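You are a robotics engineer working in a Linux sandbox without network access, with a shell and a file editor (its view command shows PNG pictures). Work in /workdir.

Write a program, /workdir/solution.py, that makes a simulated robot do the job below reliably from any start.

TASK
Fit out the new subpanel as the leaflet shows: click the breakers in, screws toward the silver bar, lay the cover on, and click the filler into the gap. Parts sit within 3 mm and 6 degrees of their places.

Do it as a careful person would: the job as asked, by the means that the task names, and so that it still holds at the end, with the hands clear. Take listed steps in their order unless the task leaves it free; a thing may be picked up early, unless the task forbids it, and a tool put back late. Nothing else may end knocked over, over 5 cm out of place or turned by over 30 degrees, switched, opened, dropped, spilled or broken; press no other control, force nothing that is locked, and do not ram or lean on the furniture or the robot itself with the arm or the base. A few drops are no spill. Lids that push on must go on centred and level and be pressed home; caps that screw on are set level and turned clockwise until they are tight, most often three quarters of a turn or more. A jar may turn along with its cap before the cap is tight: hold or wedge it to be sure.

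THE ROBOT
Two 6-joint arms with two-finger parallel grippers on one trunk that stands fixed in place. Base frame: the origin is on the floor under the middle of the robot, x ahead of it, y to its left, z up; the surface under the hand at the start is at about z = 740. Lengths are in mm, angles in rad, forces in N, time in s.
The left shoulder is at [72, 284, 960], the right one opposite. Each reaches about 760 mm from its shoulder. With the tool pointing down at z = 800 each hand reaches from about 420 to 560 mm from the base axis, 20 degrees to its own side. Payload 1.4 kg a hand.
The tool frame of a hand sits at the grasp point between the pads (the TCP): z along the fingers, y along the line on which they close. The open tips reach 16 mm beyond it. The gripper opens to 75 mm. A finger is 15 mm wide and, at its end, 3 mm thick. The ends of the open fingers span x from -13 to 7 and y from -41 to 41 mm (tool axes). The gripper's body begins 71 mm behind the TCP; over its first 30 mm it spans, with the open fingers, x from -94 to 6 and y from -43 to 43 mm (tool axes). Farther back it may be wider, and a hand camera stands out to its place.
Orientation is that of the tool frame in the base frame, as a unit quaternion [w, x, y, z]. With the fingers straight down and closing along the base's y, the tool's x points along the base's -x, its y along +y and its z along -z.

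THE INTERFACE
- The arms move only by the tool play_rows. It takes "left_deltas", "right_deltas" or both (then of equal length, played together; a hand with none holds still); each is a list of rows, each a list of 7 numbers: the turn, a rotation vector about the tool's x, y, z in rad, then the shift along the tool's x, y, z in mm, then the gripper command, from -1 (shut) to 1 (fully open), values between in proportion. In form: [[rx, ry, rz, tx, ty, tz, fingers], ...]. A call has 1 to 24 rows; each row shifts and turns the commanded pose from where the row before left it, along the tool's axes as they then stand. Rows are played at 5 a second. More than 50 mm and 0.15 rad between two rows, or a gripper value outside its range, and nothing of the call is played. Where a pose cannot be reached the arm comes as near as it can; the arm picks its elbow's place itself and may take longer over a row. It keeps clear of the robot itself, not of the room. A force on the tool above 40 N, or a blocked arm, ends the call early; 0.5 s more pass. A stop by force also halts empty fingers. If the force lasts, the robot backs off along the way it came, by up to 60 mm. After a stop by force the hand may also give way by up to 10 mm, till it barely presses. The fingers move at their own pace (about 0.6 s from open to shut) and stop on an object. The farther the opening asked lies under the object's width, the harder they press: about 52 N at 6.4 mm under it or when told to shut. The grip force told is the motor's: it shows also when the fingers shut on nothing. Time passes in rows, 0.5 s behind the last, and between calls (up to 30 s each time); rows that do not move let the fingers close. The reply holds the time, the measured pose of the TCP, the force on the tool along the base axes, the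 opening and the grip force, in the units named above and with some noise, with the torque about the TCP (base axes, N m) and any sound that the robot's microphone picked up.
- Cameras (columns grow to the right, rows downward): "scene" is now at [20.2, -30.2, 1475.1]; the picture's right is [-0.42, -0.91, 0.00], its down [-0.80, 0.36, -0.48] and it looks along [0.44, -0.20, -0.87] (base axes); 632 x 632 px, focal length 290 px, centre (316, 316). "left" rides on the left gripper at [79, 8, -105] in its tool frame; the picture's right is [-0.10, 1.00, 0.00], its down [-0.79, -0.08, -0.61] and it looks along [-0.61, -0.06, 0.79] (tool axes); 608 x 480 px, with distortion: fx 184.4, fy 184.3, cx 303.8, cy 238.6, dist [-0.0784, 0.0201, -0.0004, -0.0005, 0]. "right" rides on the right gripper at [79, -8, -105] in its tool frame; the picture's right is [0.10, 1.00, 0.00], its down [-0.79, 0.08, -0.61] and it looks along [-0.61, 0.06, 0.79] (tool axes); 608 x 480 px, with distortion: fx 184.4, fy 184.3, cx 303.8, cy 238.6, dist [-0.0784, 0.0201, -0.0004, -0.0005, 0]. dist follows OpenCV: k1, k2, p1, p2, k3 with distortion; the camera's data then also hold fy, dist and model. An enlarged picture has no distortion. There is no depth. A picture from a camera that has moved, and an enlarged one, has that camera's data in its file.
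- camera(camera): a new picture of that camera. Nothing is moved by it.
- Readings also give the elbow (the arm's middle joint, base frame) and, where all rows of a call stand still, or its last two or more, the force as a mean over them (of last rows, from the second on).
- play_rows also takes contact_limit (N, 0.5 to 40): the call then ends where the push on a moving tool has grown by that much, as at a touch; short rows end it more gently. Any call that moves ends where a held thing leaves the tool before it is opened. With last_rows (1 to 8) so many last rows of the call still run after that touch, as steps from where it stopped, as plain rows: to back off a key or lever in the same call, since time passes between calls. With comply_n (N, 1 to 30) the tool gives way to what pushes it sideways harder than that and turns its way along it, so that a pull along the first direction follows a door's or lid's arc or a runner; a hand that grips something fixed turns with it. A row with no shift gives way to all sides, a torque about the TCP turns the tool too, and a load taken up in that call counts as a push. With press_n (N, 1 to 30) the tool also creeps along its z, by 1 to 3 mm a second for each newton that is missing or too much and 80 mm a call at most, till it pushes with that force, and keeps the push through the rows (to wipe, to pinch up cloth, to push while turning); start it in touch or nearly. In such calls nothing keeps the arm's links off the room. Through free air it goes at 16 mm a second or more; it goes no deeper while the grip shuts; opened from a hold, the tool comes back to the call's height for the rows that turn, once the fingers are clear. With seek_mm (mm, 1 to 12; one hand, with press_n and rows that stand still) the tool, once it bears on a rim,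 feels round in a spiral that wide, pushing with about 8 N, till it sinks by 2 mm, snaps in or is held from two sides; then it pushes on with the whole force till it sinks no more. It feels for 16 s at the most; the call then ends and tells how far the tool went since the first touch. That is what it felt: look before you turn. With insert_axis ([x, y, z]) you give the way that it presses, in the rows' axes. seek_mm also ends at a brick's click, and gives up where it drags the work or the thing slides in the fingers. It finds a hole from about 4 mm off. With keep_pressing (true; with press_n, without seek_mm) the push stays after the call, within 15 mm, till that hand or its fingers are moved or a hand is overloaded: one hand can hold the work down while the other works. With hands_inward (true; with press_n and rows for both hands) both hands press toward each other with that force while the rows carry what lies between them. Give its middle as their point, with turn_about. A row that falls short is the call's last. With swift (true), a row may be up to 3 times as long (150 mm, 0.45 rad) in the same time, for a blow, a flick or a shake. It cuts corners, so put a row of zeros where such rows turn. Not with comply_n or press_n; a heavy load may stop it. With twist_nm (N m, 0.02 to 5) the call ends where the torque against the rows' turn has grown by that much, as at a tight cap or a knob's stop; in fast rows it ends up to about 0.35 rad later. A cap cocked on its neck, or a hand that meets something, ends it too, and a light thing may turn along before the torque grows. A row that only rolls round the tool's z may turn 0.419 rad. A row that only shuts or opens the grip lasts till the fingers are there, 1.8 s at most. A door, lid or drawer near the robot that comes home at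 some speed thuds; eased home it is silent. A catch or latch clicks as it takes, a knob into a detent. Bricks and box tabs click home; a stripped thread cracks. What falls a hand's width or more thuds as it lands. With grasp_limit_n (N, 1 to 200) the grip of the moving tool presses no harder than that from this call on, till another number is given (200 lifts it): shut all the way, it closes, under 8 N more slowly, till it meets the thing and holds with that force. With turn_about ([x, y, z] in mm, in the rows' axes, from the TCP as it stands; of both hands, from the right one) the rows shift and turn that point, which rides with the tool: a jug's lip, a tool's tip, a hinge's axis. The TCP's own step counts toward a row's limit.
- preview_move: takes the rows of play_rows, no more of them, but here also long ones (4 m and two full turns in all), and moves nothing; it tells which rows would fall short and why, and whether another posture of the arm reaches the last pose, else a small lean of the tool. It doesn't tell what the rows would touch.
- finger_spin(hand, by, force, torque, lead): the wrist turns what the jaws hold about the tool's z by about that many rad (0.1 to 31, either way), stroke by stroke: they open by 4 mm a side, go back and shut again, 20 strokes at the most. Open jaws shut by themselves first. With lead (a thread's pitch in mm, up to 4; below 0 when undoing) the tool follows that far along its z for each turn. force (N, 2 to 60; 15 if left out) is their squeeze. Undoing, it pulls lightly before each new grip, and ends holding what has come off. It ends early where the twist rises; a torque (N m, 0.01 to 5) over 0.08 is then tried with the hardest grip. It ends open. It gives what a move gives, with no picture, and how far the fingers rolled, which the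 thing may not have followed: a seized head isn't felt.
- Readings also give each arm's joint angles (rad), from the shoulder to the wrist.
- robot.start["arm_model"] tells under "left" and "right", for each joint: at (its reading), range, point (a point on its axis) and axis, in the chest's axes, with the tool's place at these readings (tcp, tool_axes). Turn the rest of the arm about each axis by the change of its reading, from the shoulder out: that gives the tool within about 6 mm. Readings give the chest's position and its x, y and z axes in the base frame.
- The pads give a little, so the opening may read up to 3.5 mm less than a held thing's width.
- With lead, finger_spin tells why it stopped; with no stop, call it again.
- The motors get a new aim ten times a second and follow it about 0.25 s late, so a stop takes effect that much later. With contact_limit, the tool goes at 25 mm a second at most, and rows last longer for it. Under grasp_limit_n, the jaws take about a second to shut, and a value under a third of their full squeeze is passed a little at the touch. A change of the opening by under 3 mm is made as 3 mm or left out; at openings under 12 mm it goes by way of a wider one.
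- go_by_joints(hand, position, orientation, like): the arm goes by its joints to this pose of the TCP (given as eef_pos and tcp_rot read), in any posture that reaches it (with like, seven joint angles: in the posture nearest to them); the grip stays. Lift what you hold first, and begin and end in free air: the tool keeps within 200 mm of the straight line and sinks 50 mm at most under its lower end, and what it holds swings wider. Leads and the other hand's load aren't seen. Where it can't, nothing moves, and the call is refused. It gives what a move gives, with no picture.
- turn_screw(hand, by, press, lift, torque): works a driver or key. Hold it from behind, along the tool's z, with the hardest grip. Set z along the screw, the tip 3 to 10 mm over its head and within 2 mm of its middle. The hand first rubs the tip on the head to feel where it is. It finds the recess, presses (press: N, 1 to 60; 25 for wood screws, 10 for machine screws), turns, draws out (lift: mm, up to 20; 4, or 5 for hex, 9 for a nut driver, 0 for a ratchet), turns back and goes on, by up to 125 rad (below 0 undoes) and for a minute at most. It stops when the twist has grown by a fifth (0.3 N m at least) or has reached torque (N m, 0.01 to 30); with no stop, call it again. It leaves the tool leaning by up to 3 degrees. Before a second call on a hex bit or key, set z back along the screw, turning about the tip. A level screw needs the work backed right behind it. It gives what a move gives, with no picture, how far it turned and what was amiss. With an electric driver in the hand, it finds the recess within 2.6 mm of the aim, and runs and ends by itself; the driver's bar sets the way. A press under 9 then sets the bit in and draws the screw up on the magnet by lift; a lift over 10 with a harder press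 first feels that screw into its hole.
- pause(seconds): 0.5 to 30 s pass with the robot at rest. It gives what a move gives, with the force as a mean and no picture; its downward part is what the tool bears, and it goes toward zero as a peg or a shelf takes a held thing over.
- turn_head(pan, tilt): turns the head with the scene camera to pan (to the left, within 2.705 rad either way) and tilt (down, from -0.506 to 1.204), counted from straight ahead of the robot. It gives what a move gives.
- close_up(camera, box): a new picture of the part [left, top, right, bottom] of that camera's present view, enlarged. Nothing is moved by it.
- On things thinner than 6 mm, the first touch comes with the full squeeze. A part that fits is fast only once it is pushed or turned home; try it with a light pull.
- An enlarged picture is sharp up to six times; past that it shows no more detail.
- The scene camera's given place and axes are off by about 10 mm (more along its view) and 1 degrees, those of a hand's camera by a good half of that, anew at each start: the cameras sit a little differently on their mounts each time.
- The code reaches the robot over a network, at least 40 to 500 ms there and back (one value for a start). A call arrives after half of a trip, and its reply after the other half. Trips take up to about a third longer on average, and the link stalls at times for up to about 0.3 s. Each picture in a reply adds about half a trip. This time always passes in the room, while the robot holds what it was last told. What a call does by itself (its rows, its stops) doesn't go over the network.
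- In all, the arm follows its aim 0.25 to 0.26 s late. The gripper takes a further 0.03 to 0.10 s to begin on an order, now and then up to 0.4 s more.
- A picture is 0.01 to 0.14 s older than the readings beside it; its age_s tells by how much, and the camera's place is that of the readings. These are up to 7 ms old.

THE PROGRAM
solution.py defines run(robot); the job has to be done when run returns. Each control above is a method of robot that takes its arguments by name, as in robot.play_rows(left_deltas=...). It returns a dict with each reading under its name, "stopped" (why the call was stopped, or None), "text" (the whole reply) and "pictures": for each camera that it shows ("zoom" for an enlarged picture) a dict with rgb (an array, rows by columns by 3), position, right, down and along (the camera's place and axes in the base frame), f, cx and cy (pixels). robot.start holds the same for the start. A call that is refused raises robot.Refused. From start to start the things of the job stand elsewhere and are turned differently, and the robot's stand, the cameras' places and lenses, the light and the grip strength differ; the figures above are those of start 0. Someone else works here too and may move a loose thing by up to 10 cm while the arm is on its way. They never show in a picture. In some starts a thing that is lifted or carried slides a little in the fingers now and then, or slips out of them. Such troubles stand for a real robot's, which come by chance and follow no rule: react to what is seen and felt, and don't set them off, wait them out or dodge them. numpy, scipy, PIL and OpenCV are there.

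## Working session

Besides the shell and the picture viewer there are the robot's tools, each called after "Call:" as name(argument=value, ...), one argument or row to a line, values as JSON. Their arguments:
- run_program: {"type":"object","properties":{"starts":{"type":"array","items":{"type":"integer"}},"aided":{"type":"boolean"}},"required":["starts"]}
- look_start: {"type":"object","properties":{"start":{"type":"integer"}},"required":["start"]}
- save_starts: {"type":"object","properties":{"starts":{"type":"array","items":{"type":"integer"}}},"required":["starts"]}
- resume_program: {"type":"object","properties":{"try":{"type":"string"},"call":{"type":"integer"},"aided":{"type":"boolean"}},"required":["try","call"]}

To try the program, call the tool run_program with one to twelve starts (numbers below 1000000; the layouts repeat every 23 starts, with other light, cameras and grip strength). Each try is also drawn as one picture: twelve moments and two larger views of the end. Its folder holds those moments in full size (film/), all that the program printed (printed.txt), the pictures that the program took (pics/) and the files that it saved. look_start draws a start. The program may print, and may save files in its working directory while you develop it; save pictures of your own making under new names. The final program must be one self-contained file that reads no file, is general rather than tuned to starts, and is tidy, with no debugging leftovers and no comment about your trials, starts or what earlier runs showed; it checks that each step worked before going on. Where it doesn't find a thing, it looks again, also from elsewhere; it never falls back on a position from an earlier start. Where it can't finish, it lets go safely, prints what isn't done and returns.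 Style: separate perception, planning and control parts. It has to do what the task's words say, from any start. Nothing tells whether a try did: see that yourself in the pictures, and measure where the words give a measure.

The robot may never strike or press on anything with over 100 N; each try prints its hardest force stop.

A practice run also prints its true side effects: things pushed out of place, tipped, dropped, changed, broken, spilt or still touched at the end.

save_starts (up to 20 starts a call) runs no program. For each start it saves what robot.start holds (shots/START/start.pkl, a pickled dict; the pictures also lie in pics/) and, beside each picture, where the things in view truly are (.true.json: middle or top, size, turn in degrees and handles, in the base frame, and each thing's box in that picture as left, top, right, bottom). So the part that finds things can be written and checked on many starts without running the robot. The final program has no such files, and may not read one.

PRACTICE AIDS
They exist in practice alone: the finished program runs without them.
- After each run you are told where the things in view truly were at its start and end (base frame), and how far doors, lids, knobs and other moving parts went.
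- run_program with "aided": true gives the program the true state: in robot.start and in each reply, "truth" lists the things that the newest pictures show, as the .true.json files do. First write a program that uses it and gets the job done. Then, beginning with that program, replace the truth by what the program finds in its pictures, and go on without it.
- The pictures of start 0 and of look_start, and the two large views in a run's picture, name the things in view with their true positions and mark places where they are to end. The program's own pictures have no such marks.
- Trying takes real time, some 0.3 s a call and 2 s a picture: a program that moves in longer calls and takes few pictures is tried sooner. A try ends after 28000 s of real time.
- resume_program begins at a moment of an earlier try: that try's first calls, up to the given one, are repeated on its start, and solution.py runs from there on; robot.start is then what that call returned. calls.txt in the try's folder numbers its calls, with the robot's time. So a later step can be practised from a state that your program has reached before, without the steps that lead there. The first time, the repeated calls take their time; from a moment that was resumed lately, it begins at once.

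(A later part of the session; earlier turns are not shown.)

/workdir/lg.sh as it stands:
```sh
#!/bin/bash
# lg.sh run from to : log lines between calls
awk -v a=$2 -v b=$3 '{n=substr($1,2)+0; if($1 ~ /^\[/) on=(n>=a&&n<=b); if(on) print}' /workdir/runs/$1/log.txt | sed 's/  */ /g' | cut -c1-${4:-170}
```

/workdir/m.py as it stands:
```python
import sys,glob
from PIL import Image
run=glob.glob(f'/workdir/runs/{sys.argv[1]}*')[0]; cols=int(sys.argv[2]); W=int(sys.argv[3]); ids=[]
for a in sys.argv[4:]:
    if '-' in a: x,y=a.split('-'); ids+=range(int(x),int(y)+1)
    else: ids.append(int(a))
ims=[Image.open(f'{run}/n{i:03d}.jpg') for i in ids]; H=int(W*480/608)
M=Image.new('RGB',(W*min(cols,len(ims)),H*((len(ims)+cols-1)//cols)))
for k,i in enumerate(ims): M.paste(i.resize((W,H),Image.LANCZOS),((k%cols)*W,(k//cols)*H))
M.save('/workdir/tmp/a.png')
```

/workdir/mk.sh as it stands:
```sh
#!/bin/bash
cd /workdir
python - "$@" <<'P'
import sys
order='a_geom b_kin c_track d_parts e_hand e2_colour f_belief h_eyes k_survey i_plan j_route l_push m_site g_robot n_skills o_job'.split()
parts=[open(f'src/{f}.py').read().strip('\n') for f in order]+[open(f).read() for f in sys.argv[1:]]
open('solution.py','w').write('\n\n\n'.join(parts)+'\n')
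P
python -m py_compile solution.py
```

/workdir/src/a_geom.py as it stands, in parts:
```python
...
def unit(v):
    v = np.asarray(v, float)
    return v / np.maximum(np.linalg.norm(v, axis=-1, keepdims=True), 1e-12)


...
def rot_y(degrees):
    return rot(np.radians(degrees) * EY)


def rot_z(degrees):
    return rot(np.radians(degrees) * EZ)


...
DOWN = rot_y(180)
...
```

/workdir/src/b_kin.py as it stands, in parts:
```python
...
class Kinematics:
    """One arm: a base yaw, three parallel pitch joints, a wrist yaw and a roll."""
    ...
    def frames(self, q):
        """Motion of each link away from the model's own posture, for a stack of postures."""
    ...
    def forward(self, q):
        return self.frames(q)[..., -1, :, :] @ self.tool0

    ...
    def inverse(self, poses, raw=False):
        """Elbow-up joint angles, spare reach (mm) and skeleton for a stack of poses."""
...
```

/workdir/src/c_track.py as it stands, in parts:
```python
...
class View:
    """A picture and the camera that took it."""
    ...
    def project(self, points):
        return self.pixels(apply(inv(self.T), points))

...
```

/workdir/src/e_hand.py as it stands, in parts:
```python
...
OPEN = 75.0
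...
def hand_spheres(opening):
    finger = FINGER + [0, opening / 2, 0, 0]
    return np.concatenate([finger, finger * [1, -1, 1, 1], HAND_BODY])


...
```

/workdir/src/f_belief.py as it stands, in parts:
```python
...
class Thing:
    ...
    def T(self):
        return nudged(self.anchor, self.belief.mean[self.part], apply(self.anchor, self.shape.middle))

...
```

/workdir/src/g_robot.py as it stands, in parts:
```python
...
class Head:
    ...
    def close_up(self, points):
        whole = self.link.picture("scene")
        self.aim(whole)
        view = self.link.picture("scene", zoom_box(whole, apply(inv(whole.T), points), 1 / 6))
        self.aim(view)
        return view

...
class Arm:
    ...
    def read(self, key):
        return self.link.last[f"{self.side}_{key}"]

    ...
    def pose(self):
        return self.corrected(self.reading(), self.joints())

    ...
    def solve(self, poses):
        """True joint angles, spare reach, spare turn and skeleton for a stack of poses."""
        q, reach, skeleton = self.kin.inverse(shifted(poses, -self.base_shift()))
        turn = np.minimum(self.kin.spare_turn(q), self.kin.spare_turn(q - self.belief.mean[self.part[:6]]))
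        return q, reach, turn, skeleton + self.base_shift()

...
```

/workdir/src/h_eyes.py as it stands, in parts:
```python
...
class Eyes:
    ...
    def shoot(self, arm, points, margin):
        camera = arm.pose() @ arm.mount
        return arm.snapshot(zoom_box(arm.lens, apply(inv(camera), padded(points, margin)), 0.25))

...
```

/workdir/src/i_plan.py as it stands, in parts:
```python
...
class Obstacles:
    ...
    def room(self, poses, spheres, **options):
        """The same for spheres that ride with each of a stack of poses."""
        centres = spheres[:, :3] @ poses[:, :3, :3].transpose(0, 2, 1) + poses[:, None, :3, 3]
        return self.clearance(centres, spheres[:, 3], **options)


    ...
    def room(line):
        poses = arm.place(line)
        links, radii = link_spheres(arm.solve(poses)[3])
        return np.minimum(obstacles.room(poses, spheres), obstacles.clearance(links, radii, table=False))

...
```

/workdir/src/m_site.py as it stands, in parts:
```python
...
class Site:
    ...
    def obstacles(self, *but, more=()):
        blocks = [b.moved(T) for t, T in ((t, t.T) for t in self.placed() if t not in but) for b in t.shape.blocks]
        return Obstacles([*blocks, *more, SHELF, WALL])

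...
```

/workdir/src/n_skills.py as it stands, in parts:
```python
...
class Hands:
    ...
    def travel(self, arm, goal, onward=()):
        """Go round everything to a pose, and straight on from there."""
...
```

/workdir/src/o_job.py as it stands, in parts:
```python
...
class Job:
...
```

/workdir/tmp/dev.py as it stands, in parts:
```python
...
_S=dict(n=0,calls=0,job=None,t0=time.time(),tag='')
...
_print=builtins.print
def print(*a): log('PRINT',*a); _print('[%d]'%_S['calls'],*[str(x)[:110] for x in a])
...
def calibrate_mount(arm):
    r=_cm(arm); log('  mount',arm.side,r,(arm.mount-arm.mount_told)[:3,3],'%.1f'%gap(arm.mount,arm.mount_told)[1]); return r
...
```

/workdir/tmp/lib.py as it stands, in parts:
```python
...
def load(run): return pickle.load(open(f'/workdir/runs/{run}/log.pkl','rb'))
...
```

```bash
cd /workdir && grep "^\[248 380\]   survey" runs/031_start8/log.txt; sed -n 540,556p runs/031_start3/calls.txt | cut -c1-250; ls runs/031_start3/pics | sed -n 1,400p | grep png | awk -F_ '$1>560 && $1<600' | tr '\n' ' '; ls runs/031_start3/film; cat src/e_hand.py src/i_plan.py; sed -n 1,400p src/j_route.py
```

```text
[248 380]   survey [('lea', [814, -313]), ('pan', [369, -194]), ('cov', [740, 128]), ('fil', [558, -723]), ('dou', [503, 222]), ('fif', [451, -507]), ('gro', [468, 70]), ('twe', [604, -250]), ('fif', [484, -376]), ('fif', [484, -376]), ('twe', [459, -6])]
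540 1138.6 s play_rows
541 1138.8 s close_up
542 1139.9 s play_rows
543 1141.0 s play_rows
544 1141.8 s play_rows
545 1142.8 s play_rows
546 1144.1 s play_rows
547 1145.2 s play_rows
548 1146.4 s play_rows
549 1147.6 s play_rows
550 1148.8 s play_rows
551 1149.9 s play_rows
552 1151.7 s play_rows
553 1157.2 s play_rows
554 1160.6 s play_rows
555 1161.4 s play_rows
556 1162.5 s turn_head
00_0s.png
01_69s.png
02_109s.png
03_172s.png
04_321s.png
05_499s.png
06_663s.png
07_888s.png
08_1113s.png
09_1354s.png
10_1585s.png
11_1850s.png
# ======================================================================================
# The hand and the arm as spheres, for clearance
# ======================================================================================

OPEN = 75.0
TIP = 15.0
PAD = np.array([3.0, 0.0, TIP - 5])


def finger_back(z):
    """Where a finger's slanted edge lies along the tool's x."""
    return np.interp(z, (-52, -35, -2, 8, 14), (-92, -52, -18, -7, -3))


def finger_spheres():
    """x, y beyond the pad, z and radius of the spheres that fill one finger."""
    spheres = []
    for z in (13.5, 10.5, 7, 3, -2, -8, -15, -23, -32, -42, -52):
        radius = np.interp(z, (-52, -32, -15, 13.5), (13, 8, 4.5, 1.5))
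        back = finger_back(z)
        count = int(np.ceil((8 - back - 2 * radius) / (1.6 * radius + 1))) + 1
        spheres += [(x, radius, z, radius) for x in np.linspace(back + radius, 8 - radius, count)]
    return np.array(spheres)


FINGER = finger_spheres()
HAND_BODY = np.array([(x, y, -78, 13) for x in (-83, -57, -31, -5) for y in (-32, 0, 32)]
                     + [(-44, 0, -105, 33), (-80, 0, -100, 17), (-44, 0, -135, 35), (-44, 0, -178, 58)]
                     + [(x, 0, -112, 10) for x in (0, 20, 40, 60)] + [(86, 0, -111, 25)], float)
SIGHT_LINE = np.linspace([64, 0, -80, 9], [19, 0, -13, 3], 8)


def hand_spheres(opening):
    finger = FINGER + [0, opening / 2, 0, 0]
    return np.concatenate([finger, finger * [1, -1, 1, 1], HAND_BODY])


def link_spheres(skeleton):
    """Spheres along upper arm and forearm for a stack of skeletons."""
    shoulder, elbow, wrist = (skeleton[:, k, None] for k in range(3))
    t = np.linspace(0, 1, 5)[:, None]
    centres = np.concatenate([shoulder + t[2:-1] * (elbow - shoulder), elbow + t * (wrist - elbow)], 1)
    return centres, np.array([55, 55, 62, 52, 48, 48, 52], float)


def hand_solids(opening):
    """Convex solids that hold the fingers and their rail, as planes in the tool frame."""
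    finger = np.array([[0, -1, 0, 0.5], [1, 0, 0, 9], [0, 0, 1, 15], [0, 0, -1, 75],
                       [-0.62, 0, 0.78, 12.5], [0, 0.92, 0.39, 9]])
    finger[:, 3] += finger[:, 1] * opening / 2
    rail = Block((-100, 10), sym(max(45, opening / 2 + 30)), (-90, -58)).planes()
    return np.array([finger, finger * [1, -1, 1, 1], rail])
# ======================================================================================
# Planning: clearance and paths
# ======================================================================================

class Obstacles:
    """The table and a set of boxes above it."""

    def __init__(self, blocks):
        self.middles, self.halves, self.axes = (
            np.array([getattr(b, key) for b in blocks], np.float32) for key in ("middle", "half", "axes"))
        self.reach = np.einsum("bij,bj->bi", np.abs(self.axes), self.halves)

    def clearance(self, centres, radii, cap=30.0, table=True):
        """For each row of spheres the least room left, up to the cap."""
        room = np.full(centres.shape[:2], cap, np.float32)
        if table:
            room = np.minimum(room, centres[..., 2] - radii - TABLE)
        flat, room = centres.reshape(-1, 3).astype(np.float32), room.reshape(-1)
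        radii = np.broadcast_to(radii, centres.shape[:2]).reshape(-1)
        low, high = (flat - radii[:, None]).min(0) - cap, (flat + radii[:, None]).max(0) + cap
        for k in np.flatnonzero(((self.middles + self.reach > low) & (self.middles - self.reach < high)).all(1)):
            d = np.abs((flat - self.middles[k]) @ self.axes[k]) - self.halves[k]
            outside = np.maximum(d, 0)
            depth = np.sqrt(np.einsum("pi,pi->p", outside, outside)) + np.minimum(d.max(1), 0)
            room = np.minimum(room, depth - radii)
        return room.reshape(centres.shape[:2]).min(1)

    def room(self, poses, spheres, **options):
        """The same for spheres that ride with each of a stack of poses."""
        centres = spheres[:, :3] @ poses[:, :3, :3].transpose(0, 2, 1) + poses[:, None, :3, 3]
        return self.clearance(centres, spheres[:, 3], **options)


def filled(shape, size=14.0):
    """Spheres that fill a shape's blocks."""
    spheres = []
    for block in shape.blocks:
        radius = min(block.half.min(), size / 2)
        lines = [np.linspace(radius - h, h - radius, 1 + int(np.ceil(2 * (h - radius) / size))) for h in block.half]
        grid = np.stack(np.meshgrid(*lines), -1).reshape(-1, 3)
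        spheres.append(np.column_stack([block.middle + grid @ block.axes.T, np.full(len(grid), radius)]))
    return np.concatenate(spheres)


def joint_line(a, b, step=0.06):
    return a + np.linspace(0, 1, 2 + int(np.abs(b - a).max() / step))[:, None] * (b - a)


def find_path(arm, obstacles, spheres, goal, rng, skip=0, margin=14.0):
    """Tool poses along straight lines in joint space to the goal, or None. The most direct routes may be skipped."""
    start, end = arm.solve(np.array([arm.pose(), goal]))[0]

    def room(line):
        poses = arm.place(line)
        links, radii = link_spheres(arm.solve(poses)[3])
        return np.minimum(obstacles.room(poses, spheres), obstacles.clearance(links, radii, table=False))

    ends = np.array([start, end])
    tips, slack = arm.place(ends)[:, :3, 3], room(ends) - 1.5

    def clear(a, b):
        line = joint_line(a, b, 0.03)
        away = np.linalg.norm(arm.place(line)[:, None, :3, 3] - tips, axis=-1)
        return (room(line) >= np.minimum((slack + 0.15 * away).min(1), margin)).all()

    def lifted(q, amount):
        q = q + amount * np.array([0, -0.45, 0.1, 0.05, 0, 0])
        return np.clip(q + max(q[2] - 2.15, 0) * np.array([0, 0.4, -1, 0.4, 0, 0]), *(arm.kin.limits + [0.25, -0.25]).T)

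    routes = [[]] + [[lifted(start, a), lifted(end, a)] for a in (0.3, 0.6, 1.0, 1.5)]
    for k in range(150):
        spread = np.array([0.1, 0.15, 0.25, 0.25, 0.2, 0.3]) * (0.4 + k / 75)
        routes.append([lifted(q + rng.normal(size=6) * spread, rng.uniform(0.2, 1.5)) for q in ends])
    for route in routes[skip:]:
        stops = [start, *route, end]
        if all(clear(a, b) for a, b in zip(stops, stops[1:])):
            line = np.concatenate([joint_line(a, b, 0.09)[1:] for a, b in zip(stops, stops[1:])])
            return [*arm.place(line[:-1]), goal]
    return None
# ======================================================================================
# Planning: grasps, and routes of a part from grasp to grasp by way of the table
# ======================================================================================

BACK_OFF = 35.0


class Grasp:
    """The tool's pose in a part's frame, closing across a block of it."""

    def __init__(self, block, axis, approach, flip, anchor, retreat, others, spare=16.0, margin=1.2):
        closing = np.eye(3)[axis] * (-1 if flip else 1)
        R = np.column_stack([np.cross(closing, approach), closing, approach])
        self.T, self.width = pose(R, anchor - R @ PAD), 2 * block.half[axis]
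        self.opening = min(self.width + spare, OPEN)
        spheres = np.concatenate([hand_spheres(self.width), hand_spheres(self.opening)])
        for _ in range(6):
            room = min((b.depth(apply(self.T, spheres[:, :3])) - spheres[:, 3]).min() for b in others)
            self.T = shifted(self.T, retreat * max(margin - room, 0))
        lines = [[m] if k == axis else np.arange(m - h + 0.5, m + h, 1.0)
                 for k, (m, h) in enumerate(zip(block.middle, block.half))]
        points = np.stack(np.meshgrid(*lines), -1).reshape(-1, 3)
        x, _, z = apply(inv(self.T), points).T
        covered = points[(z < TIP - 1) & (x < 8) & (x > finger_back(z))]
        self.area = np.count_nonzero((z < TIP - 1) & (z > -12) & (x < 8) & (x > finger_back(z)))
        self.footprint = (covered.min(0) + covered.max(0)) / 2 if len(covered) else anchor
        self.penalty, self.sight = 0.0, SIGHT_LINE

    def guarded(self, opening):
        """The spheres that must stay free: the hand's, and its camera's line of sight."""
        return np.concatenate([guarded(opening), self.sight])


def leaning_grasps(block, axis, leans, height, others, spare=16.0, depth=0.0):
    """Grasps across a block from above, leaning about the line on which the fingers close."""
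    sideways = np.eye(3)[1 - axis]
    grasps = []
    for flip, lean in itertools.product((False, True), np.radians(sorted({*leans, *np.negative(leans)}))):
        anchor = np.r_[block.middle[:2], height] + sideways * np.sin(lean) * depth
        grasps.append(Grasp(block, axis, -np.sin(lean) * sideways - np.cos(lean) * EZ, flip, anchor, EZ, others, spare))
    return grasps


def grasps_round(block, axis, others, inset):
    """Grasps across a block from all sides, at its corners and between them."""
    across = np.delete(np.eye(3), axis, 0)
    grasps = []
    for corner in itertools.product((-1, 0, 1), repeat=2):
        outward = np.array(corner) @ across
        for angle, flip in itertools.product(np.radians(range(0, 360, 18)), (False, True)):
            approach = np.array([np.cos(angle), np.sin(angle)]) @ across
            if approach @ unit(outward) < -0.65:
                anchor = block.middle + outward * np.maximum(block.half - inset, 0)
                grasps.append(Grasp(block, axis, approach, flip, anchor, -approach, others, 13.0))
                grasps[-1].penalty = 0.3
    return grasps


def firm(grasps, least, ample):
    for grasp in grasps:
        grasp.penalty += 0.35 * max(0, ample - grasp.area) / (ample - least)
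    return [g for g in grasps if g.area >= least]


def breaker_grasps(shape):
    body, nose, toggle = shape.blocks
    grasps = leaning_grasps(nose, 1, (0, 12, 24, 35), 56, [body, toggle])
    for grasp in grasps:
        grasp.T = shifted(grasp.T, -grasp.footprint[0] * EX)
    grasps += leaning_grasps(nose, 1, (45, 52, 58, 66, 78, 90), 56, [body, toggle], depth=nose.half[0] - 15.5)
    for flip, side, end, lean in itertools.product((False, True), (1, -1), (1, -1), (0, 20, 35, 48)):
        approach = rot_z(side * end * lean) @ (-side * EX)
        anchor = np.array([side * (body.half[0] - 13), end * 27, 26])
        grasps.append(Grasp(body, 2, approach, flip, anchor, end * EY, [nose, toggle], margin=3.0))
        grasps[-1].penalty = 0.2
    return firm(grasps, 95, 130)


def odd_breaker_grasps(shape):
    body, nose, toggle = shape.blocks
    return firm(grasps_round(body, 0, [toggle], 10) + grasps_round(body, 2, [nose, toggle], 9)[::3], 110, 200)


def cover_grasps(shape):
    corners = np.concatenate([b.corners() for b in shape.blocks[4:]])
    collar = Block(*np.stack([corners.min(0), corners.max(0)], 1))
    grasps = leaning_grasps(collar, 1, (0, 12, 24, 33), collar.low[2] + 4, shape.blocks[:4])
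    for grasp in grasps:
        grasp.sight = SIGHT_LINE[:4]
    return firm(grasps, 90, 130)


def filler_grasps(shape):
    plug, flange, handle = shape.blocks
    grasps = [g for axis in (0, 1) for g in leaning_grasps(handle, axis, (0, 12, 24, 35, 45, 52), 15, [flange], 14 - 4 * (1 - axis))]
    return firm(grasps, 45, 80)


def odd_filler_grasps(shape):
    plug, flange, handle = shape.blocks
    grasps = leaning_grasps(handle, 1, (65, 78, 90), 17, [flange], 10)
    return firm(grasps + grasps_round(plug, 0, [handle], 6) + grasps_round(plug, 1, [flange], 6), 40, 90)


def shortfall(value, least, ample):
    """A cost that grows as a margin shrinks, and has no bound under the least one."""
    return np.where(value < least, np.inf, np.maximum(ample - value, 0) ** 2 / (ample - least) ** 2)


def backed(poses, distance):
    return shifted(poses, -distance * poses[..., :3, 2])


def guarded(opening):
    """The hand's spheres, with more to spare round its body than round its fingertips."""
    spheres = hand_spheres(opening)
    spheres[:, 3] += np.clip(-spheres[:, 2] / 25, 0, 4)
    return spheres


def strain(arm, tools, lift=25.0):
    """The cost of working at each of a stack of tool poses, by the arm's reach and joints."""
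    cost = np.zeros(len(tools))
    for poses in (tools, backed(tools, BACK_OFF), raised(tools, lift)):
        alive = np.isfinite(cost)
        if alive.any():
            _, reach, turn, _ = arm.solve(poses[alive])
            cost[alive] = np.maximum(cost[alive], 0.6 * shortfall(reach, 4, 30) + 0.6 * shortfall(turn, 0.05, 0.25))
    return cost


def crowding(arm, obstacles, tools, grasp):
    """The cost of working at each of a stack of tool poses, by the room round hand and arm."""
    wide, shut = grasp.guarded(grasp.opening), grasp.guarded(grasp.width)
    room = np.min([obstacles.room(backed(tools, d), wide) for d in (0, BACK_OFF / 2, BACK_OFF)]
                  + [obstacles.room(raised(tools, h), shut) + 0.5 for h in (0, 12, 30)], 0)
    links = obstacles.clearance(*link_spheres(arm.solve(tools)[3]), table=False)
    return 0.8 * shortfall(np.minimum(room, links), 2, 9)


def workable(arm, obstacles, tool, opening):
    """Whether the hand can work at a pose at all, now that things are known more closely than when planned."""
    _, reach, turn, _ = arm.solve(tool[None])
    return reach[0] > 0 and turn[0] > 0 and obstacles.room(tool[None], hand_spheres(opening))[0] > 0


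class Holds:
    """The ways in which either arm may hold a part."""

    def __init__(self, arms, grasps):
        self.holds = [(arm, grasp) for arm in arms for grasp in grasps]

    def holding(self, arm):
        """The costs of the holds for a route that starts with an arm's present one."""
        return np.array([0 if hold == (arm, arm.grasp) else np.inf for hold in self.holds])

    def costs_at(self, T, obstacles, lift=25.0, among=None):
        """The cost of each hold with the part at one pose."""
        costs = np.full(len(self.holds), np.inf)
        for k in range(len(costs)) if among is None else np.flatnonzero(np.isfinite(among)):
            arm, grasp = self.holds[k]
            tool = (T @ grasp.T)[None]
            if tool[0, 2, 2] < -0.2:
                cost = strain(arm, tool, lift)[0] + grasp.penalty
                if np.isfinite(cost):
                    costs[k] = cost + crowding(arm, obstacles, tool, grasp)[0]
        return costs


class Router(Holds):
    """Finds the cheapest series of picks and set-downs that brings a part to a goal."""

    def __init__(self, arms, shape, grasps, rests, spots):
        super().__init__(arms, grasps)
        self.shape, self.body, self.grasps = shape, filled(shape), grasps
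        turned = np.array([pose(rot_z(yaw)) for yaw in range(0, 360, 20)])
        level = Obstacles([Block(sym(1), sym(1), sym(1))])
        self.places, self.strain = [], []
        for rest in (resting(shape, R) for R in rests):
            places = np.concatenate([shifted(turned @ rest, [x, y, 0]) for x, y in spots])
            costs = np.full((len(places), len(self.holds)), np.inf, np.float32)
            for k, (arm, grasp) in enumerate(self.holds):
                room = level.room((rest @ grasp.T)[None], grasp.guarded(grasp.opening))[0]
                near = np.linalg.norm(places[:, :2, 3] - arm.kin.base[:2], axis=1) < 640
                if room >= 2:
                    costs[near, k] = strain(arm, places[near] @ grasp.T) + grasp.penalty + 0.8 * shortfall(room, 2, 9)
            useful = np.isfinite(costs).any(1)
            self.places.append(places[useful])
            self.strain.append(costs[useful])
        self.places, self.strain = np.concatenate(self.places), np.concatenate(self.strain)

    def route(self, start, goal, obstacles, fewest=0):
        """From the costs of the holds at start and goal: the total cost and the (hold, place) steps."""
        free = obstacles.room(self.places, np.array([[*self.shape.middle, 0]]), cap=200, table=False)
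        radius = np.sort(np.ptp(self.shape.corners, axis=0))[1] / 2
        rows = np.flatnonzero(free > radius + 12)
        costs = self.strain[rows] + (0.3 * np.maximum(radius + 90 - free[rows], 0) / 80)[:, None]
        checked = set()
        for _ in range(400):
            to_go, choices = [goal], []
            for _ in range(4):
                leave = costs + to_go[-1]
                via = costs + (leave.min(1) + 1.0)[:, None]
                choices.append((via.argmin(0), leave.argmin(1)))
                to_go.append(via.min(0))
            totals = start + np.array(to_go)
            totals[:fewest] = np.inf
            depth, hold = np.unravel_index(totals.argmin(), totals.shape)
            if not np.isfinite(totals.min()):
                break
            steps = []
            for place_for, hold_for in choices[:depth][::-1]:
                steps.append((hold, place_for[hold]))
                hold = hold_for[place_for[hold]]
            unchecked = [row for _, row in steps if row not in checked]
            if not unchecked:
                return totals.min(), [(k, self.places[rows[row]]) for k, row in steps] + [(hold, None)]
            for row in unchecked:
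                checked.add(row)
                T = self.places[rows[row]]
                fits = obstacles.room(T[None], self.body, table=False)[0] > 15
                costs[row] = np.maximum(costs[row], self.costs_at(T, obstacles, among=costs[row])) if fits else np.inf
        return np.inf, []
```

```bash
cd /workdir && ./lg.sh 031_start3 462 552 230 | grep -v "look head" | cut -c1-230 | head -70; python - <<'E'
import json,glob,numpy as np
np.set_printoptions(precision=2,suppress=True)
fs=sorted(glob.glob('runs/031_start3/pics/*.json'),key=lambda f:int(f.split('/')[-1].split('_')[0]))
for f in fs:
    n=int(f.split('/')[-1].split('_')[0])
    if 560<n<600 and 'true' not in f:
        d=json.load(open(f)); print(f[-16:],np.array(d['position']),np.array(d['along']))
E
```

```text
[462 981] look_for_fallen twenty [495.6 10.7 908.9]
[464 981] hunt #178 61s 0.73 [429. 18. 793.] up[ 0. 0.5 -0.9] 0.75 [422. -34. 784.] up[ 0.6 -0. -0.8] 0.60 [414. 70. 832.] up[0.8 0.4 0.4]
[469 1033] look left panel #179 sc 0.72 least 0.72 merit 0.72 moved [1. 0.7 0.9] 0.4deg 
[470 1033] choose True [422.1 18.6 785.1] [ 0. 0.7 -0.8] True
[470 1033] look left twenty #187 sc 0.71 least 0.71 merit 0.70 moved [-0.8 0. 1.2] 1.0deg sure 0.0 0.40 col t0.5 f1.3 g2.2 d1.4 
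[470 1033] survey [('lea', [844, -141]), ('pan', [478, -43]), ('cov', [798, 351]), ('fil', [436, -564]), ('twe', [538, 187]), ('fif', [539, -526]), ('gro', [318, 191]), ('twe', [421, 19]), ('fif', [391, -411]), ('fif', [482, -278]
[470 1033] pick right twenty W[-1. 0.]/198 [421.4 18.5 786.2]
[477 1052] look right twenty #188 sc 0.92 least 0.81 merit 0.92 moved [-2.2 2.3 1.2] 1.1deg sure 0.0 0.40 col t0.8 f2.6 g0.6 d2.7 
[480 1055] look right twenty #189 sc 0.87 least 0.87 merit 0.87 moved [-0.6 0.3 0.2] 0.7deg sure 0.0 0.40 col t0.0 f1.9 g1.6 d2.0 
[488 1063] opening 0 -> 24.4 [0.2, 0.5, -0.2]
[490 1064] inhand #190 sc 0.81 least 0.81 merit 0.81 moved [-1.1 0.2 -0.1] 1.4deg off nominal [-0.6 -0.2 0.6] [ 0.1 -1.3 -0.4] 
[491 1067] set_down right [ 585. -392. 768.] [-0.9 0.4 0. ]
[493 1074] path end error 8.8 mm 0.6 deg right [ 610.5 -238.2 879.6] [ 546.6 -417.7 808.1] [ 549.1 -414.7 800.2] 9 [-0.4, 0.8, 2.27, -1.06, 1.38, 1.56] []
[495 1075] inhand #191 sc 0.70 least 0.67 merit 0.70 moved [ 0.4 -0.5 -0.2] 0.4deg off nominal [-0.3 -0.1 0.2] [ 0.2 -0.9 -0.5] 
[515 1092] feel left -9.4 [-2.2, 0.5, 9.8]
[516 1093] bear 1.5 [-2.6, -0.9, 3.8] [-0.16, -0.39, -0.01] 
[517 1094] opening 38 -> 38.1 [-3.1, 0.9, 4.6]
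[518 1096] look_near [ 587.8 -391.6 762.1]
[522 1104] look right twenty #192 sc 0.71 least 0.71 merit 0.71 moved [-3.1 2.8 -1.1] 0.2deg sure 0.4 0.27 col t0.2 f6.7 g5.6 d7.5 
[522 1104] pick right twenty N-58/156 [ 589.2 -393.7 752.6]
[525 1114] look right twenty #193 sc 0.74 least 0.74 merit 0.74 moved [ 3.5 3.2 -0.2] 0.6deg sure 0.8 0.40 col t0.8 f6.9 g6.2 d7.7 
[529 1117] look right twenty #194 sc 0.67 least 0.67 merit 0.66 moved [-0.5 -1.7 0.4] 0.2deg sure 1.0 0.40 col t0.6 f6.9 g5.0 d7.9 
[535 1124] opening 0 -> 41.4 [2.7, -0.5, 0.0]
[537 1125] inhand #195 sc 0.68 least 0.68 merit 0.67 moved [ 0.1 1.6 -1.9] 0.6deg off nominal [-2.4 -0.1 -0.8] [-0.2 -0.1 -0.6] 
[537 1125] set_down right [ 270. -302. 777.5] [0. 0. 1.]
[541 1139] inhand #196 sc 0.55 least 0.55 merit 0.55 moved [-0. -0.1 -0.1] 0.1deg off nominal [-2.3 -0.1 -0.9] [-0.1 -0.1 -0.7] 
[545 1143] ! right stopped in row 1 (right hand): the arm was blocked; the commanded pose is now the measured one [] [-1.5, -0.3, 1.8] 41.4
[545 1143] PRINT Setback: the right arm was held up
[547 1145] ! right stopped in row 3 (right hand): the arm was blocked; the commanded pose is now the measured one [] [-1.0, 0.8, 0.1] 41.4
[547 1145] PRINT Setback: the right arm was held up
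[549 1148] ! right stopped in row 3 (right hand): the arm was blocked (forearm on something outside); the commanded pose is now the measured one [] [0.2, 0.1, -0.5] 41.4
[549 1148] PRINT Setback: the right arm was held up
[549 1148] STEP fit_breaker4 real 1248
[551 1150] ! right stopped in row 3 (right hand): the arm was blocked (forearm on something outside); the commanded pose is now the measured one [] [1.7, 0.6, -1.2] 41.4
[551 1150] PRINT Setback: the right arm was held up
cs/568_zoom.json [ 428.2 -359.5 1024.5] [ 0.84 -0.15 -0.52]
cs/572_zoom.json [ 588.2 -231.6  866.6] [ 0.01 -0.94 -0.34]
cs/576_zoom.json [ 589.6 -239.4  822.6] [ 0.   -0.94 -0.33]
cs/584_zoom.json [ 590.1 -249.5  833.9] [ 0.01 -0.94 -0.33]
cs/588_zoom.json [ 272.5 -252.6  957.2] [-0.06 -0.34 -0.94]
```

```bash
cd /workdir && python m.py 031_start3 2 500 195 196; cat src/b_kin.py
```

```text
# ======================================================================================
# Kinematics
# ======================================================================================

def signed_angle(a, b, axis):
    return np.arctan2(np.sum(np.cross(a, b) * axis, -1), np.sum(a * b, -1))


class Kinematics:
    """One arm: a base yaw, three parallel pitch joints, a wrist yaw and a roll."""

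    JOINTS = [0, 1, 3, 4, 5, 6]

    def __init__(self, model, chest):
        pick = lambda key: np.array(model[key], float)[self.JOINTS]
        self.q0, self.limits = pick("at"), pick("range")
        self.points = pick("point") + chest
        self.axes = unit(pick("axis"))
        u, _, vt = np.linalg.svd(np.array(model["tool_axes"], float).T)
        self.tool0 = pose(u @ vt, np.array(model["tcp"]) + chest)
        base, shoulder, elbow, wrist, yaw, roll = self.points
        self.base = base
        normal = self.axes[1]
        radial = np.cross(normal, EZ)
        centre = roll + self.axes[5] * ((yaw - roll) @ self.axes[5])
        self.centre_in_tool = apply(inv(self.tool0), centre)
        flat = lambda v: np.array([v @ radial, v[2]])
        slope = lambda v: np.arctan2(-v[1], v[0])
        self.shoulder = np.array([(shoulder - base) @ radial, shoulder[2]])
        links = [flat(elbow - shoulder), flat(wrist - elbow), flat(centre - wrist)]
        self.lengths = [np.linalg.norm(v) for v in links]
        self.reference = np.zeros(6)
        self.signs = np.ones(6)
        stem = unit(centre - wrist)
        self.signs[0] = self.axes[0][2]
        self.signs[4] = np.sign(self.axes[4] @ np.cross(stem, normal))
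        self.signs[5] = np.sign(self.axes[5] @ self.tool0[:3, 2])
        self.reference = self.inverse(self.tool0[None], raw=True)[0][0]

    def frames(self, q):
        """Motion of each link away from the model's own posture, for a stack of postures."""
        turns = (np.asarray(q) - self.q0)[..., None] * self.axes
        steps = np.tile(np.eye(4), turns.shape[:-1] + (1, 1))
        steps[..., :3, :3] = rot(turns.reshape(-1, 3)).reshape(turns.shape + (3,))
        steps[..., :3, 3] = self.points - np.einsum("...kij,kj->...ki", steps[..., :3, :3], self.points)
        for k in range(1, 6):
            steps[..., k, :, :] = steps[..., k - 1, :, :] @ steps[..., k, :, :]
        return steps

    def forward(self, q):
        return self.frames(q)[..., -1, :, :] @ self.tool0

    def jacobian(self, q):
        """Shift of the tool (3 rows) and its turn (3 rows) for each joint."""
        frames = self.frames(q)
        axes = np.einsum("kij,kj->ki", frames[:, :3, :3], self.axes)
        points = np.einsum("kij,kj->ki", frames[:, :3, :3], self.points) + frames[:, :3, 3]
        return np.concatenate([np.cross(axes, (frames[-1] @ self.tool0)[:3, 3] - points), axes], 1).T

    def inverse(self, poses, raw=False):
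        """Elbow-up joint angles, spare reach (mm) and skeleton for a stack of poses."""
        R, p = poses[:, :3, :3], poses[:, :3, 3]
        centre = p + R @ self.centre_in_tool
        away = centre - self.base
        azimuth = np.arctan2(away[:, 1], away[:, 0])
        radial = np.stack([np.cos(azimuth), np.sin(azimuth), 0 * azimuth], -1)
        normal = np.cross(EZ, radial)
        along = R[:, :, 2]
        sideways = np.sum(along * normal, -1)
        stem = unit(along - sideways[:, None] * normal)
        wrist = centre - self.lengths[2] * stem
        r = np.sum((wrist - self.base) * radial, -1) - self.shoulder[0]
        h = wrist[:, 2] - self.shoulder[1]
        a, b = self.lengths[:2]
        span = np.hypot(r, h)
        d = np.clip(span, abs(a - b) + 1, a + b - 1e-6)
        upper = np.arctan2(-h, r) - np.arccos((a * a + d * d - b * b) / (2 * a * d))
        bend = np.pi - np.arccos((a * a + b * b - d * d) / (2 * a * b))
        pitch = np.arctan2(-stem[:, 2], np.sum(stem * radial, -1))
        hinge = np.cross(stem, normal)
        angles = np.stack([azimuth, upper, bend, wrap(pitch - upper - bend),
                           np.arcsin(np.clip(sideways, -1, 1)),
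                           signed_angle(-hinge, R[:, :, 0], along)], -1)
        if raw:
            return angles, None
        change = angles - self.reference
        q = self.q0 + self.signs * change
        q[:, 5] = wrap(q[:, 5])
        shoulder = self.base + radial * self.shoulder[0]
        shoulder[:, 2] = self.shoulder[1]
        elbow = shoulder + a * (radial * np.cos(upper)[:, None] - EZ * np.sin(upper)[:, None])
        return q, a + b - span, np.stack([shoulder, elbow, wrist, centre], 1)

    def spare_turn(self, q):
        """Least distance (rad) of any joint from its stop."""
        return np.minimum(q - self.limits[:, 0], self.limits[:, 1] - q).min(-1)
```

View /workdir/tmp/a.png

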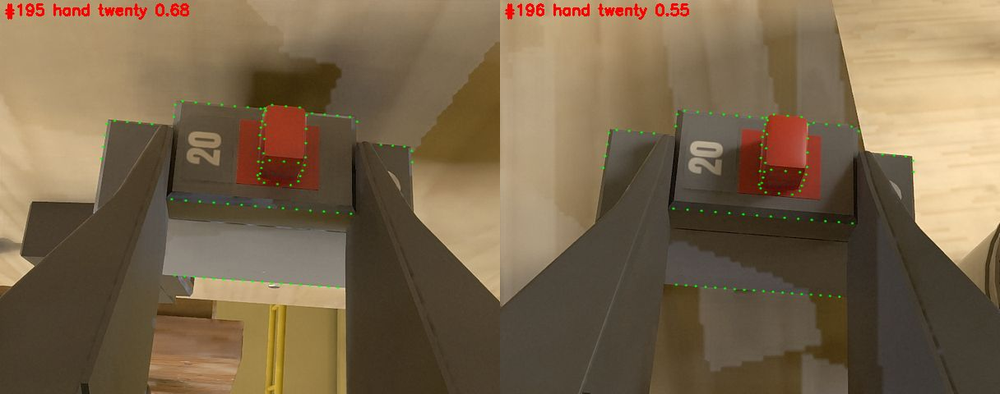

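```bash
cd /workdir && cp tmp/cfg.py tmp/cfg_drop.py && cat > tmp/cfg.py <<'E'
def run(robot):
    s=robot.start
    _print({k:np.round(s[k],2).tolist() for k in s if k.startswith('right') and not isinstance(s[k],str)})
    robot.turn_head(pan=-0.7,tilt=1.1); r=robot.camera(camera='scene'); cv2.imwrite('x1.jpg',r['pictures']['scene']['rgb'][:,:,::-1])
    r=robot.camera(camera='left'); cv2.imwrite('x2.jpg',r['pictures']['left']['rgb'][:,:,::-1])
    r=robot.camera(camera='right'); cv2.imwrite('x3.jpg',r['pictures']['right']['rgb'][:,:,::-1])
E
./mk.sh tmp/dev.py tmp/cfg.py
```

```text
(no output)
```

Call:
resume_program(
  try="031_start3",
  call=549,
)

```text
start 3: the program ran to its end; ended at 1150 s after 4 calls; force stops 0; side effects: sp socket7 is still touched; sp can is still touched; picture: runs/032_start3/film.png
truly, at the start (base frame, mm): new subpanel middle [591.0, -60.0, 774.0], turned -94.0 degrees; subpanel cover middle [789.0, 340.0, 750.0], turned 135.0 degrees; double breaker middle [403.0, 407.0, 765.0], turned -145.0 degrees; twenty amp breaker middle [534.0, 179.0, 752.0], turned -164.0 degrees; fifteen amp breaker middle [479.0, -284.0, 752.0], turned -146.0 degrees; ground fault breaker middle [316.0, 184.0, 752.0], turned 0.0 degrees; twenty amp breaker middle [470.0, 300.0, 752.0], turned -44.0 degrees; fifteen amp breaker middle [389.0, -416.0, 752.0], turned 133.0 degrees; fifteen amp breaker middle [535.0, -531.0, 752.0], turned 35.0 degrees; twenty amp breaker middle [611.0, -347.0, 752.0], turned 118.0 degrees; filler plate middle [433.0, -569.0, 750.0], turned -52.0 degrees
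truly, at the end (base frame, mm): new subpanel middle [482.0, -52.0, 774.0], turned -91.0 degrees; subpanel cover middle [789.0, 340.0, 750.0], turned 135.0 degrees; double breaker middle [499.0, 49.0, 794.0], turned -90.0 degrees; twenty amp breaker middle [534.0, 179.0, 752.0], turned -164.0 degrees; fifteen amp breaker middle [479.0, -284.0, 752.0], turned -146.0 degrees; ground fault breaker middle [316.0, 184.0, 752.0], turned 0.0 degrees; twenty amp breaker middle [470.0, 300.0, 752.0], turned -44.0 degrees; fifteen amp breaker middle [395.0, -424.0, 752.0], turned 133.0 degrees; fifteen amp breaker middle [535.0, -531.0, 752.0], turned 35.0 degrees; twenty amp breaker middle [260.0, -319.0, 793.0], turned -107.0 degrees; filler plate middle [433.0, -569.0, 750.0], turned -52.0 degrees
{'right_eef_pos': [260.5, -308.4, 823.9], 'right_tcp_rot': [-0.37, -0.51, 0.72, -0.3], 'right_force': [1.1, -0.4, -0.5], 'right_wrist_torque': [-0.06, 0.06, 0.05], 'right_finger_gap': 41.4, 'right_gripper_force': 50.9, 'right_joint angles': [0.54, 0.82, 0.0, 2.02, 1.16, 2.19, -0.4], 'right_elbow': [242.0, -190.1, 1140.0], "right joints allow a turn about the tool's z of": [2.44, -1.57]}
```

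```bash
cd /workdir && python - <<'E'
import cv2,numpy as np
a=cv2.imread('runs/032_start3/x1.jpg'); b=cv2.imread('runs/032_start3/x2.jpg'); c=cv2.imread('runs/032_start3/x3.jpg')
cv2.imwrite('tmp/a.png',np.hstack([a,cv2.resize(b,(800,632))]))
E
```

```text
(no output)
```

View /workdir/tmp/a.png

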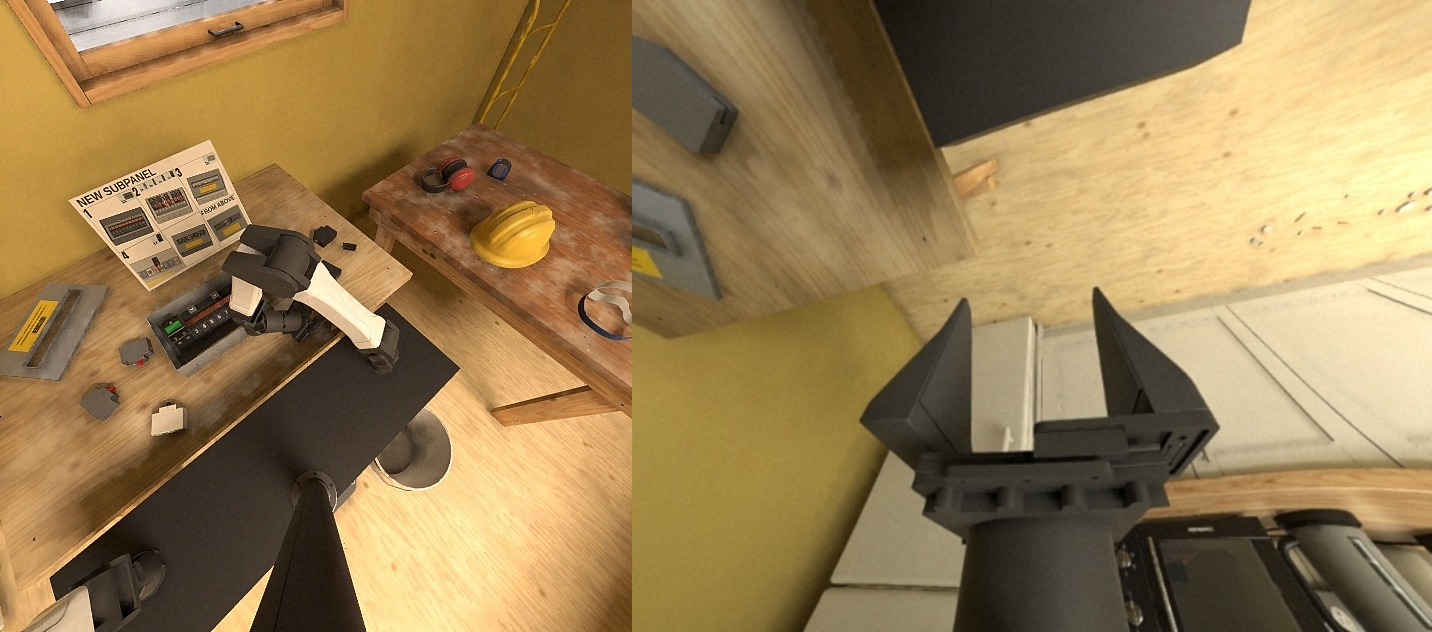

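```bash
cd /workdir && cat > tmp/t5.py <<'E'
exec(open('/workdir/tmp/lib.py').read())
import pickle
s=pickle.load(open(glob.glob('shots/3/start.pkl')[0],'rb'))
K=Kinematics(s['arm_model']['right'],np.array(s['chest position']))
q=np.array([0.54,0.82,2.02,1.16,2.19,-0.4]); T=K.forward(q); print(T, K.limits, K.lengths, K.points, K.axes,K.centre_in_tool)
F=K.frames(q); print(np.einsum("kij,kj->ki", F[:, :3, :3], K.points) + F[:, :3, 3])
print(K.inverse(T[None]))
E
python tmp/t5.py; python - <<'E'
import cv2
a=cv2.imread('/workdir/runs/032_start3/x1.jpg'); cv2.imwrite('/workdir/tmp/a.png',cv2.resize(a[200:400,130:400],None,fx=4,fy=4,interpolation=cv2.INTER_CUBIC))
E
```

```text
[[  -0.21   -0.95   -0.23  258.99]
 [  -0.49    0.3    -0.81 -309.6 ]
 [   0.84   -0.05   -0.53  824.41]
 [   0.      0.      0.      1.  ]] [[-2.58  3.02]
 [-1.54  2.06]
 [ 0.03  3.05]
 [-1.54  1.54]
 [ 0.03  3.11]
 [-2.06  2.06]] [np.float64(264.04439007694697), np.float64(252.24131056723846), np.float64(73.95576511741972)] [[  60.1 -300.   919.2]
 [  79.6 -295.6  960.1]
 [ 118.6 -286.8 1221.1]
 [ 364.2 -231.4 1236.5]
 [ 402.8 -222.7 1162.6]
 [ 364.3 -231.3 1127.2]] [[ 0.    0.    1.  ]
 [-0.22  0.98  0.  ]
 [-0.22  0.98  0.  ]
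 [-0.22  0.98  0.  ]
 [-0.98 -0.22 -0.  ]
 [ 0.    0.   -1.  ]] [ -43.99    0.05 -166.31]
[[  60.1  -300.    919.2 ]
 [  77.24 -289.72  960.1 ]
 [ 242.84 -190.43 1140.21]
 [ 354.31 -123.56  924.04]
 [ 328.42 -139.08  845.84]
 [ 298.17 -181.17  856.94]]
(array([[ 0.54,  0.82,  2.02,  1.16,  2.19, -0.4 ]]), array([191.22]), array([[[  77.24, -289.72,  960.1 ],
        [ 242.82, -190.44, 1140.23],
        [ 354.32, -123.58,  924.07],
        [ 306.31, -152.37,  875.74]]]))
```

View /workdir/tmp/a.png

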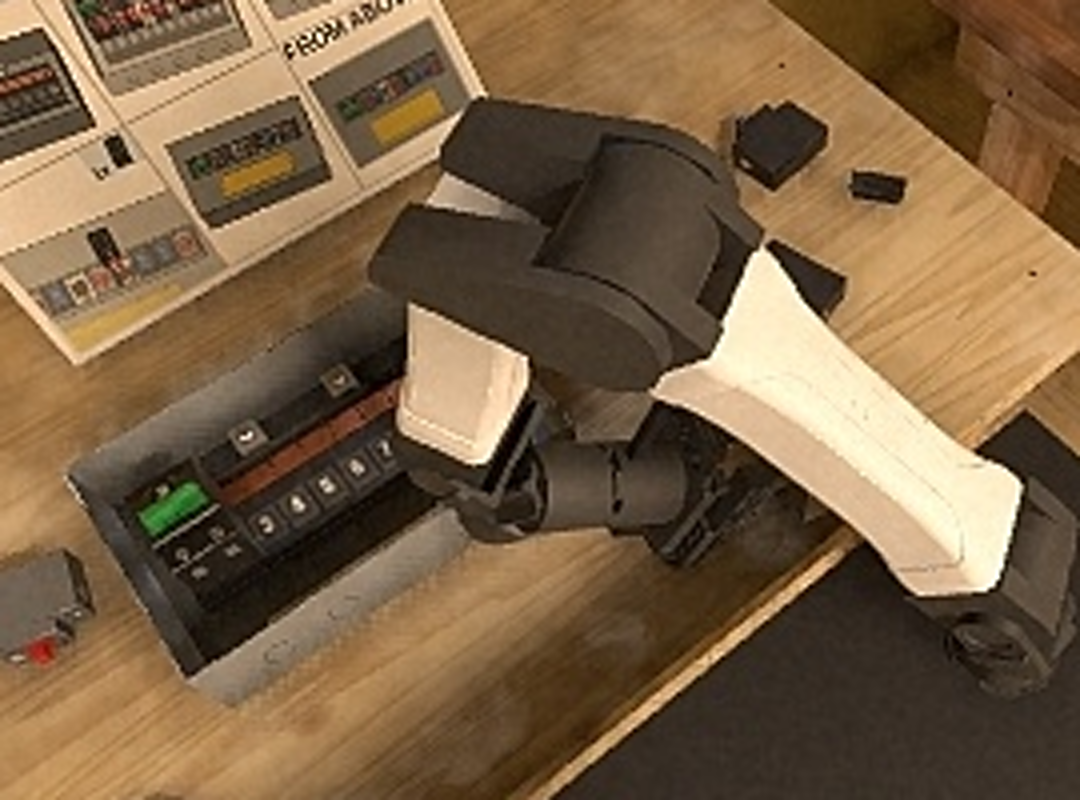

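```bash
cd /workdir && ls runs/032_start3/pics | head; cat > tmp/cfg.py <<'E'
def run(robot):
    r=robot.turn_head(pan=-0.5,tilt=1.1); r=robot.close_up(camera='scene',box=[270,250,400,380]); pickle.dump((r['pictures']['zoom'],{k:v for k,v in r.items() if k!='pictures'}),open('p1.pkl','wb'))
    s=robot.start
    # bring the left hand's camera round to see the wrist from the side
    for rows in ([[0,0,0,0,0,-20,1]]*2,):
        pass
    for pos,R in (([300,230,930],rot_z(-90)@rot_y(-95)@DOWN),):
        q=Rotation.from_matrix(R).as_quat()
        try: r=robot.go_by_joints(hand='left',position=pos,orientation=[q[3],*q[:3]]); _print(r['stopped'],r['left_eef_pos'])
        except Exception as e: _print(e)
    r=robot.camera(camera='left'); pickle.dump(r['pictures']['left'],open('p2.pkl','wb'))
    v=View(r['pictures']['left']); u=v.project(np.array([340,-140,850.])); _print(u)
    r=robot.close_up(camera='left',box=[u[0]-76,u[1]-60,u[0]+76,u[1]+60]); pickle.dump(r['pictures']['zoom'],open('p3.pkl','wb'))
E
./mk.sh tmp/dev.py tmp/cfg.py
```

```text
602_scene.json
602_scene.png
603_left.json
603_left.png
604_right.json
604_right.png
```

Call:
resume_program(
  try="031_start3",
  call=549,
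)

```text
start 3: the program crashed; ended at 1150 s after 5 calls; force stops 0; side effects: sp socket7 is still touched; sp can is still touched; picture: runs/033_start3/film.png
truly, at the start (base frame, mm): new subpanel middle [591.0, -60.0, 774.0], turned -94.0 degrees; subpanel cover middle [789.0, 340.0, 750.0], turned 135.0 degrees; double breaker middle [403.0, 407.0, 765.0], turned -145.0 degrees; twenty amp breaker middle [534.0, 179.0, 752.0], turned -164.0 degrees; fifteen amp breaker middle [479.0, -284.0, 752.0], turned -146.0 degrees; ground fault breaker middle [316.0, 184.0, 752.0], turned 0.0 degrees; twenty amp breaker middle [470.0, 300.0, 752.0], turned -44.0 degrees; fifteen amp breaker middle [389.0, -416.0, 752.0], turned 133.0 degrees; fifteen amp breaker middle [535.0, -531.0, 752.0], turned 35.0 degrees; twenty amp breaker middle [611.0, -347.0, 752.0], turned 118.0 degrees; filler plate middle [433.0, -569.0, 750.0], turned -52.0 degrees
truly, at the end (base frame, mm): new subpanel middle [482.0, -52.0, 774.0], turned -91.0 degrees; subpanel cover middle [789.0, 340.0, 750.0], turned 135.0 degrees; double breaker middle [499.0, 49.0, 794.0], turned -90.0 degrees; twenty amp breaker middle [534.0, 179.0, 752.0], turned -164.0 degrees; fifteen amp breaker middle [479.0, -284.0, 752.0], turned -146.0 degrees; ground fault breaker middle [316.0, 184.0, 752.0], turned 0.0 degrees; twenty amp breaker middle [470.0, 300.0, 752.0], turned -44.0 degrees; fifteen amp breaker middle [395.0, -424.0, 752.0], turned 133.0 degrees; fifteen amp breaker middle [535.0, -531.0, 752.0], turned 35.0 degrees; twenty amp breaker middle [260.0, -319.0, 793.0], turned -107.0 degrees; filler plate middle [433.0, -569.0, 750.0], turned -52.0 degrees
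it found no way there; nothing moved
[-3.2e+29 -4.7e+29]
Traceback (most recent call last):
  File "solution.py", line 2769, in run
    r=robot.close_up(camera='left',box=[u[0]-76,u[1]-60,u[0]+76,u[1]+60]); pickle.dump(r['pictures']['zoom'],open('p3.pkl','wb'))
Refused: -3.248305647203225e+29 is not a number from 0 to 608
```

```bash
cd /workdir && cat > tmp/cfg.py <<'E'
def run(robot):
    r=robot.turn_head(pan=-0.5,tilt=1.1); r=robot.close_up(camera='scene',box=[270,250,400,380]); pickle.dump((r['pictures']['zoom'],{k:v for k,v in r.items() if k!='pictures'}),open('p1.pkl','wb'))
    s=pickle.load(open('/workdir/shots/3/start.pkl','rb')); robot.start['arm_model']=s['arm_model']; robot.start['pictures']={'left':robot.camera(camera='left')['pictures']['left'],'right':robot.camera(camera='right')['pictures']['right']}
    job=_S['job']=Job(robot); arm=job.arms[0]; point=np.array([345,-135,840.])
    turns=[rot_z(h)@rot_y(-tilt)@DOWN for tilt in range(90,30,-10) for h in (-90,-80,-70,-60)]
    poses=np.array([pose(R,point-R@(arm.mount[:3,3]+d*unit([-0.2,0,1]))) for R in turns for d in (330,380,430)])
    _,reach,turn,_=arm.solve(poses); good=(reach>10)&(turn>.2)&(job.site.obstacles().room(poses,hand_spheres(OPEN),cap=200)>85)
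    T=poses[good.argmax()]; _print(good.sum(),T); job.hands.travel(arm,T); calibrate_mount(arm)
    v=job.eyes.shoot(arm,point[None],130); pickle.dump((v.rgb,v.T,v.f,v.centre),open('p3.pkl','wb'))
E
./mk.sh tmp/dev.py tmp/cfg.py
```

```text
(no output)
```

Call:
resume_program(
  try="031_start3",
  call=549,
)

```text
start 3: the program ran to its end; ended at 1160 s after 9 calls; force stops 0; side effects: sp socket7 is still touched; sp can is still touched; picture: runs/034_start3/film.png
truly, at the start (base frame, mm): new subpanel middle [591.0, -60.0, 774.0], turned -94.0 degrees; subpanel cover middle [789.0, 340.0, 750.0], turned 135.0 degrees; double breaker middle [403.0, 407.0, 765.0], turned -145.0 degrees; twenty amp breaker middle [534.0, 179.0, 752.0], turned -164.0 degrees; fifteen amp breaker middle [479.0, -284.0, 752.0], turned -146.0 degrees; ground fault breaker middle [316.0, 184.0, 752.0], turned 0.0 degrees; twenty amp breaker middle [470.0, 300.0, 752.0], turned -44.0 degrees; fifteen amp breaker middle [389.0, -416.0, 752.0], turned 133.0 degrees; fifteen amp breaker middle [535.0, -531.0, 752.0], turned 35.0 degrees; twenty amp breaker middle [611.0, -347.0, 752.0], turned 118.0 degrees; filler plate middle [433.0, -569.0, 750.0], turned -52.0 degrees
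truly, at the end (base frame, mm): new subpanel middle [482.0, -52.0, 774.0], turned -91.0 degrees; subpanel cover middle [789.0, 340.0, 750.0], turned 135.0 degrees; double breaker middle [499.0, 49.0, 794.0], turned -90.0 degrees; fifteen amp breaker middle [479.0, -284.0, 752.0], turned -146.0 degrees; ground fault breaker middle [316.0, 184.0, 752.0], turned 0.0 degrees; twenty amp breaker middle [470.0, 300.0, 752.0], turned -44.0 degrees; fifteen amp breaker middle [395.0, -424.0, 752.0], turned 133.0 degrees; fifteen amp breaker middle [535.0, -531.0, 752.0], turned 35.0 degrees; twenty amp breaker middle [260.0, -319.0, 792.0], turned -107.0 degrees; filler plate middle [433.0, -569.0, 750.0], turned -52.0 degrees
33 [[ -0.    1.    0.  336.3]
 [  0.3   0.   -0.9  65. ]
 [ -0.9   0.   -0.3 928.7]
 [  0.    0.    0.    1. ]]
```

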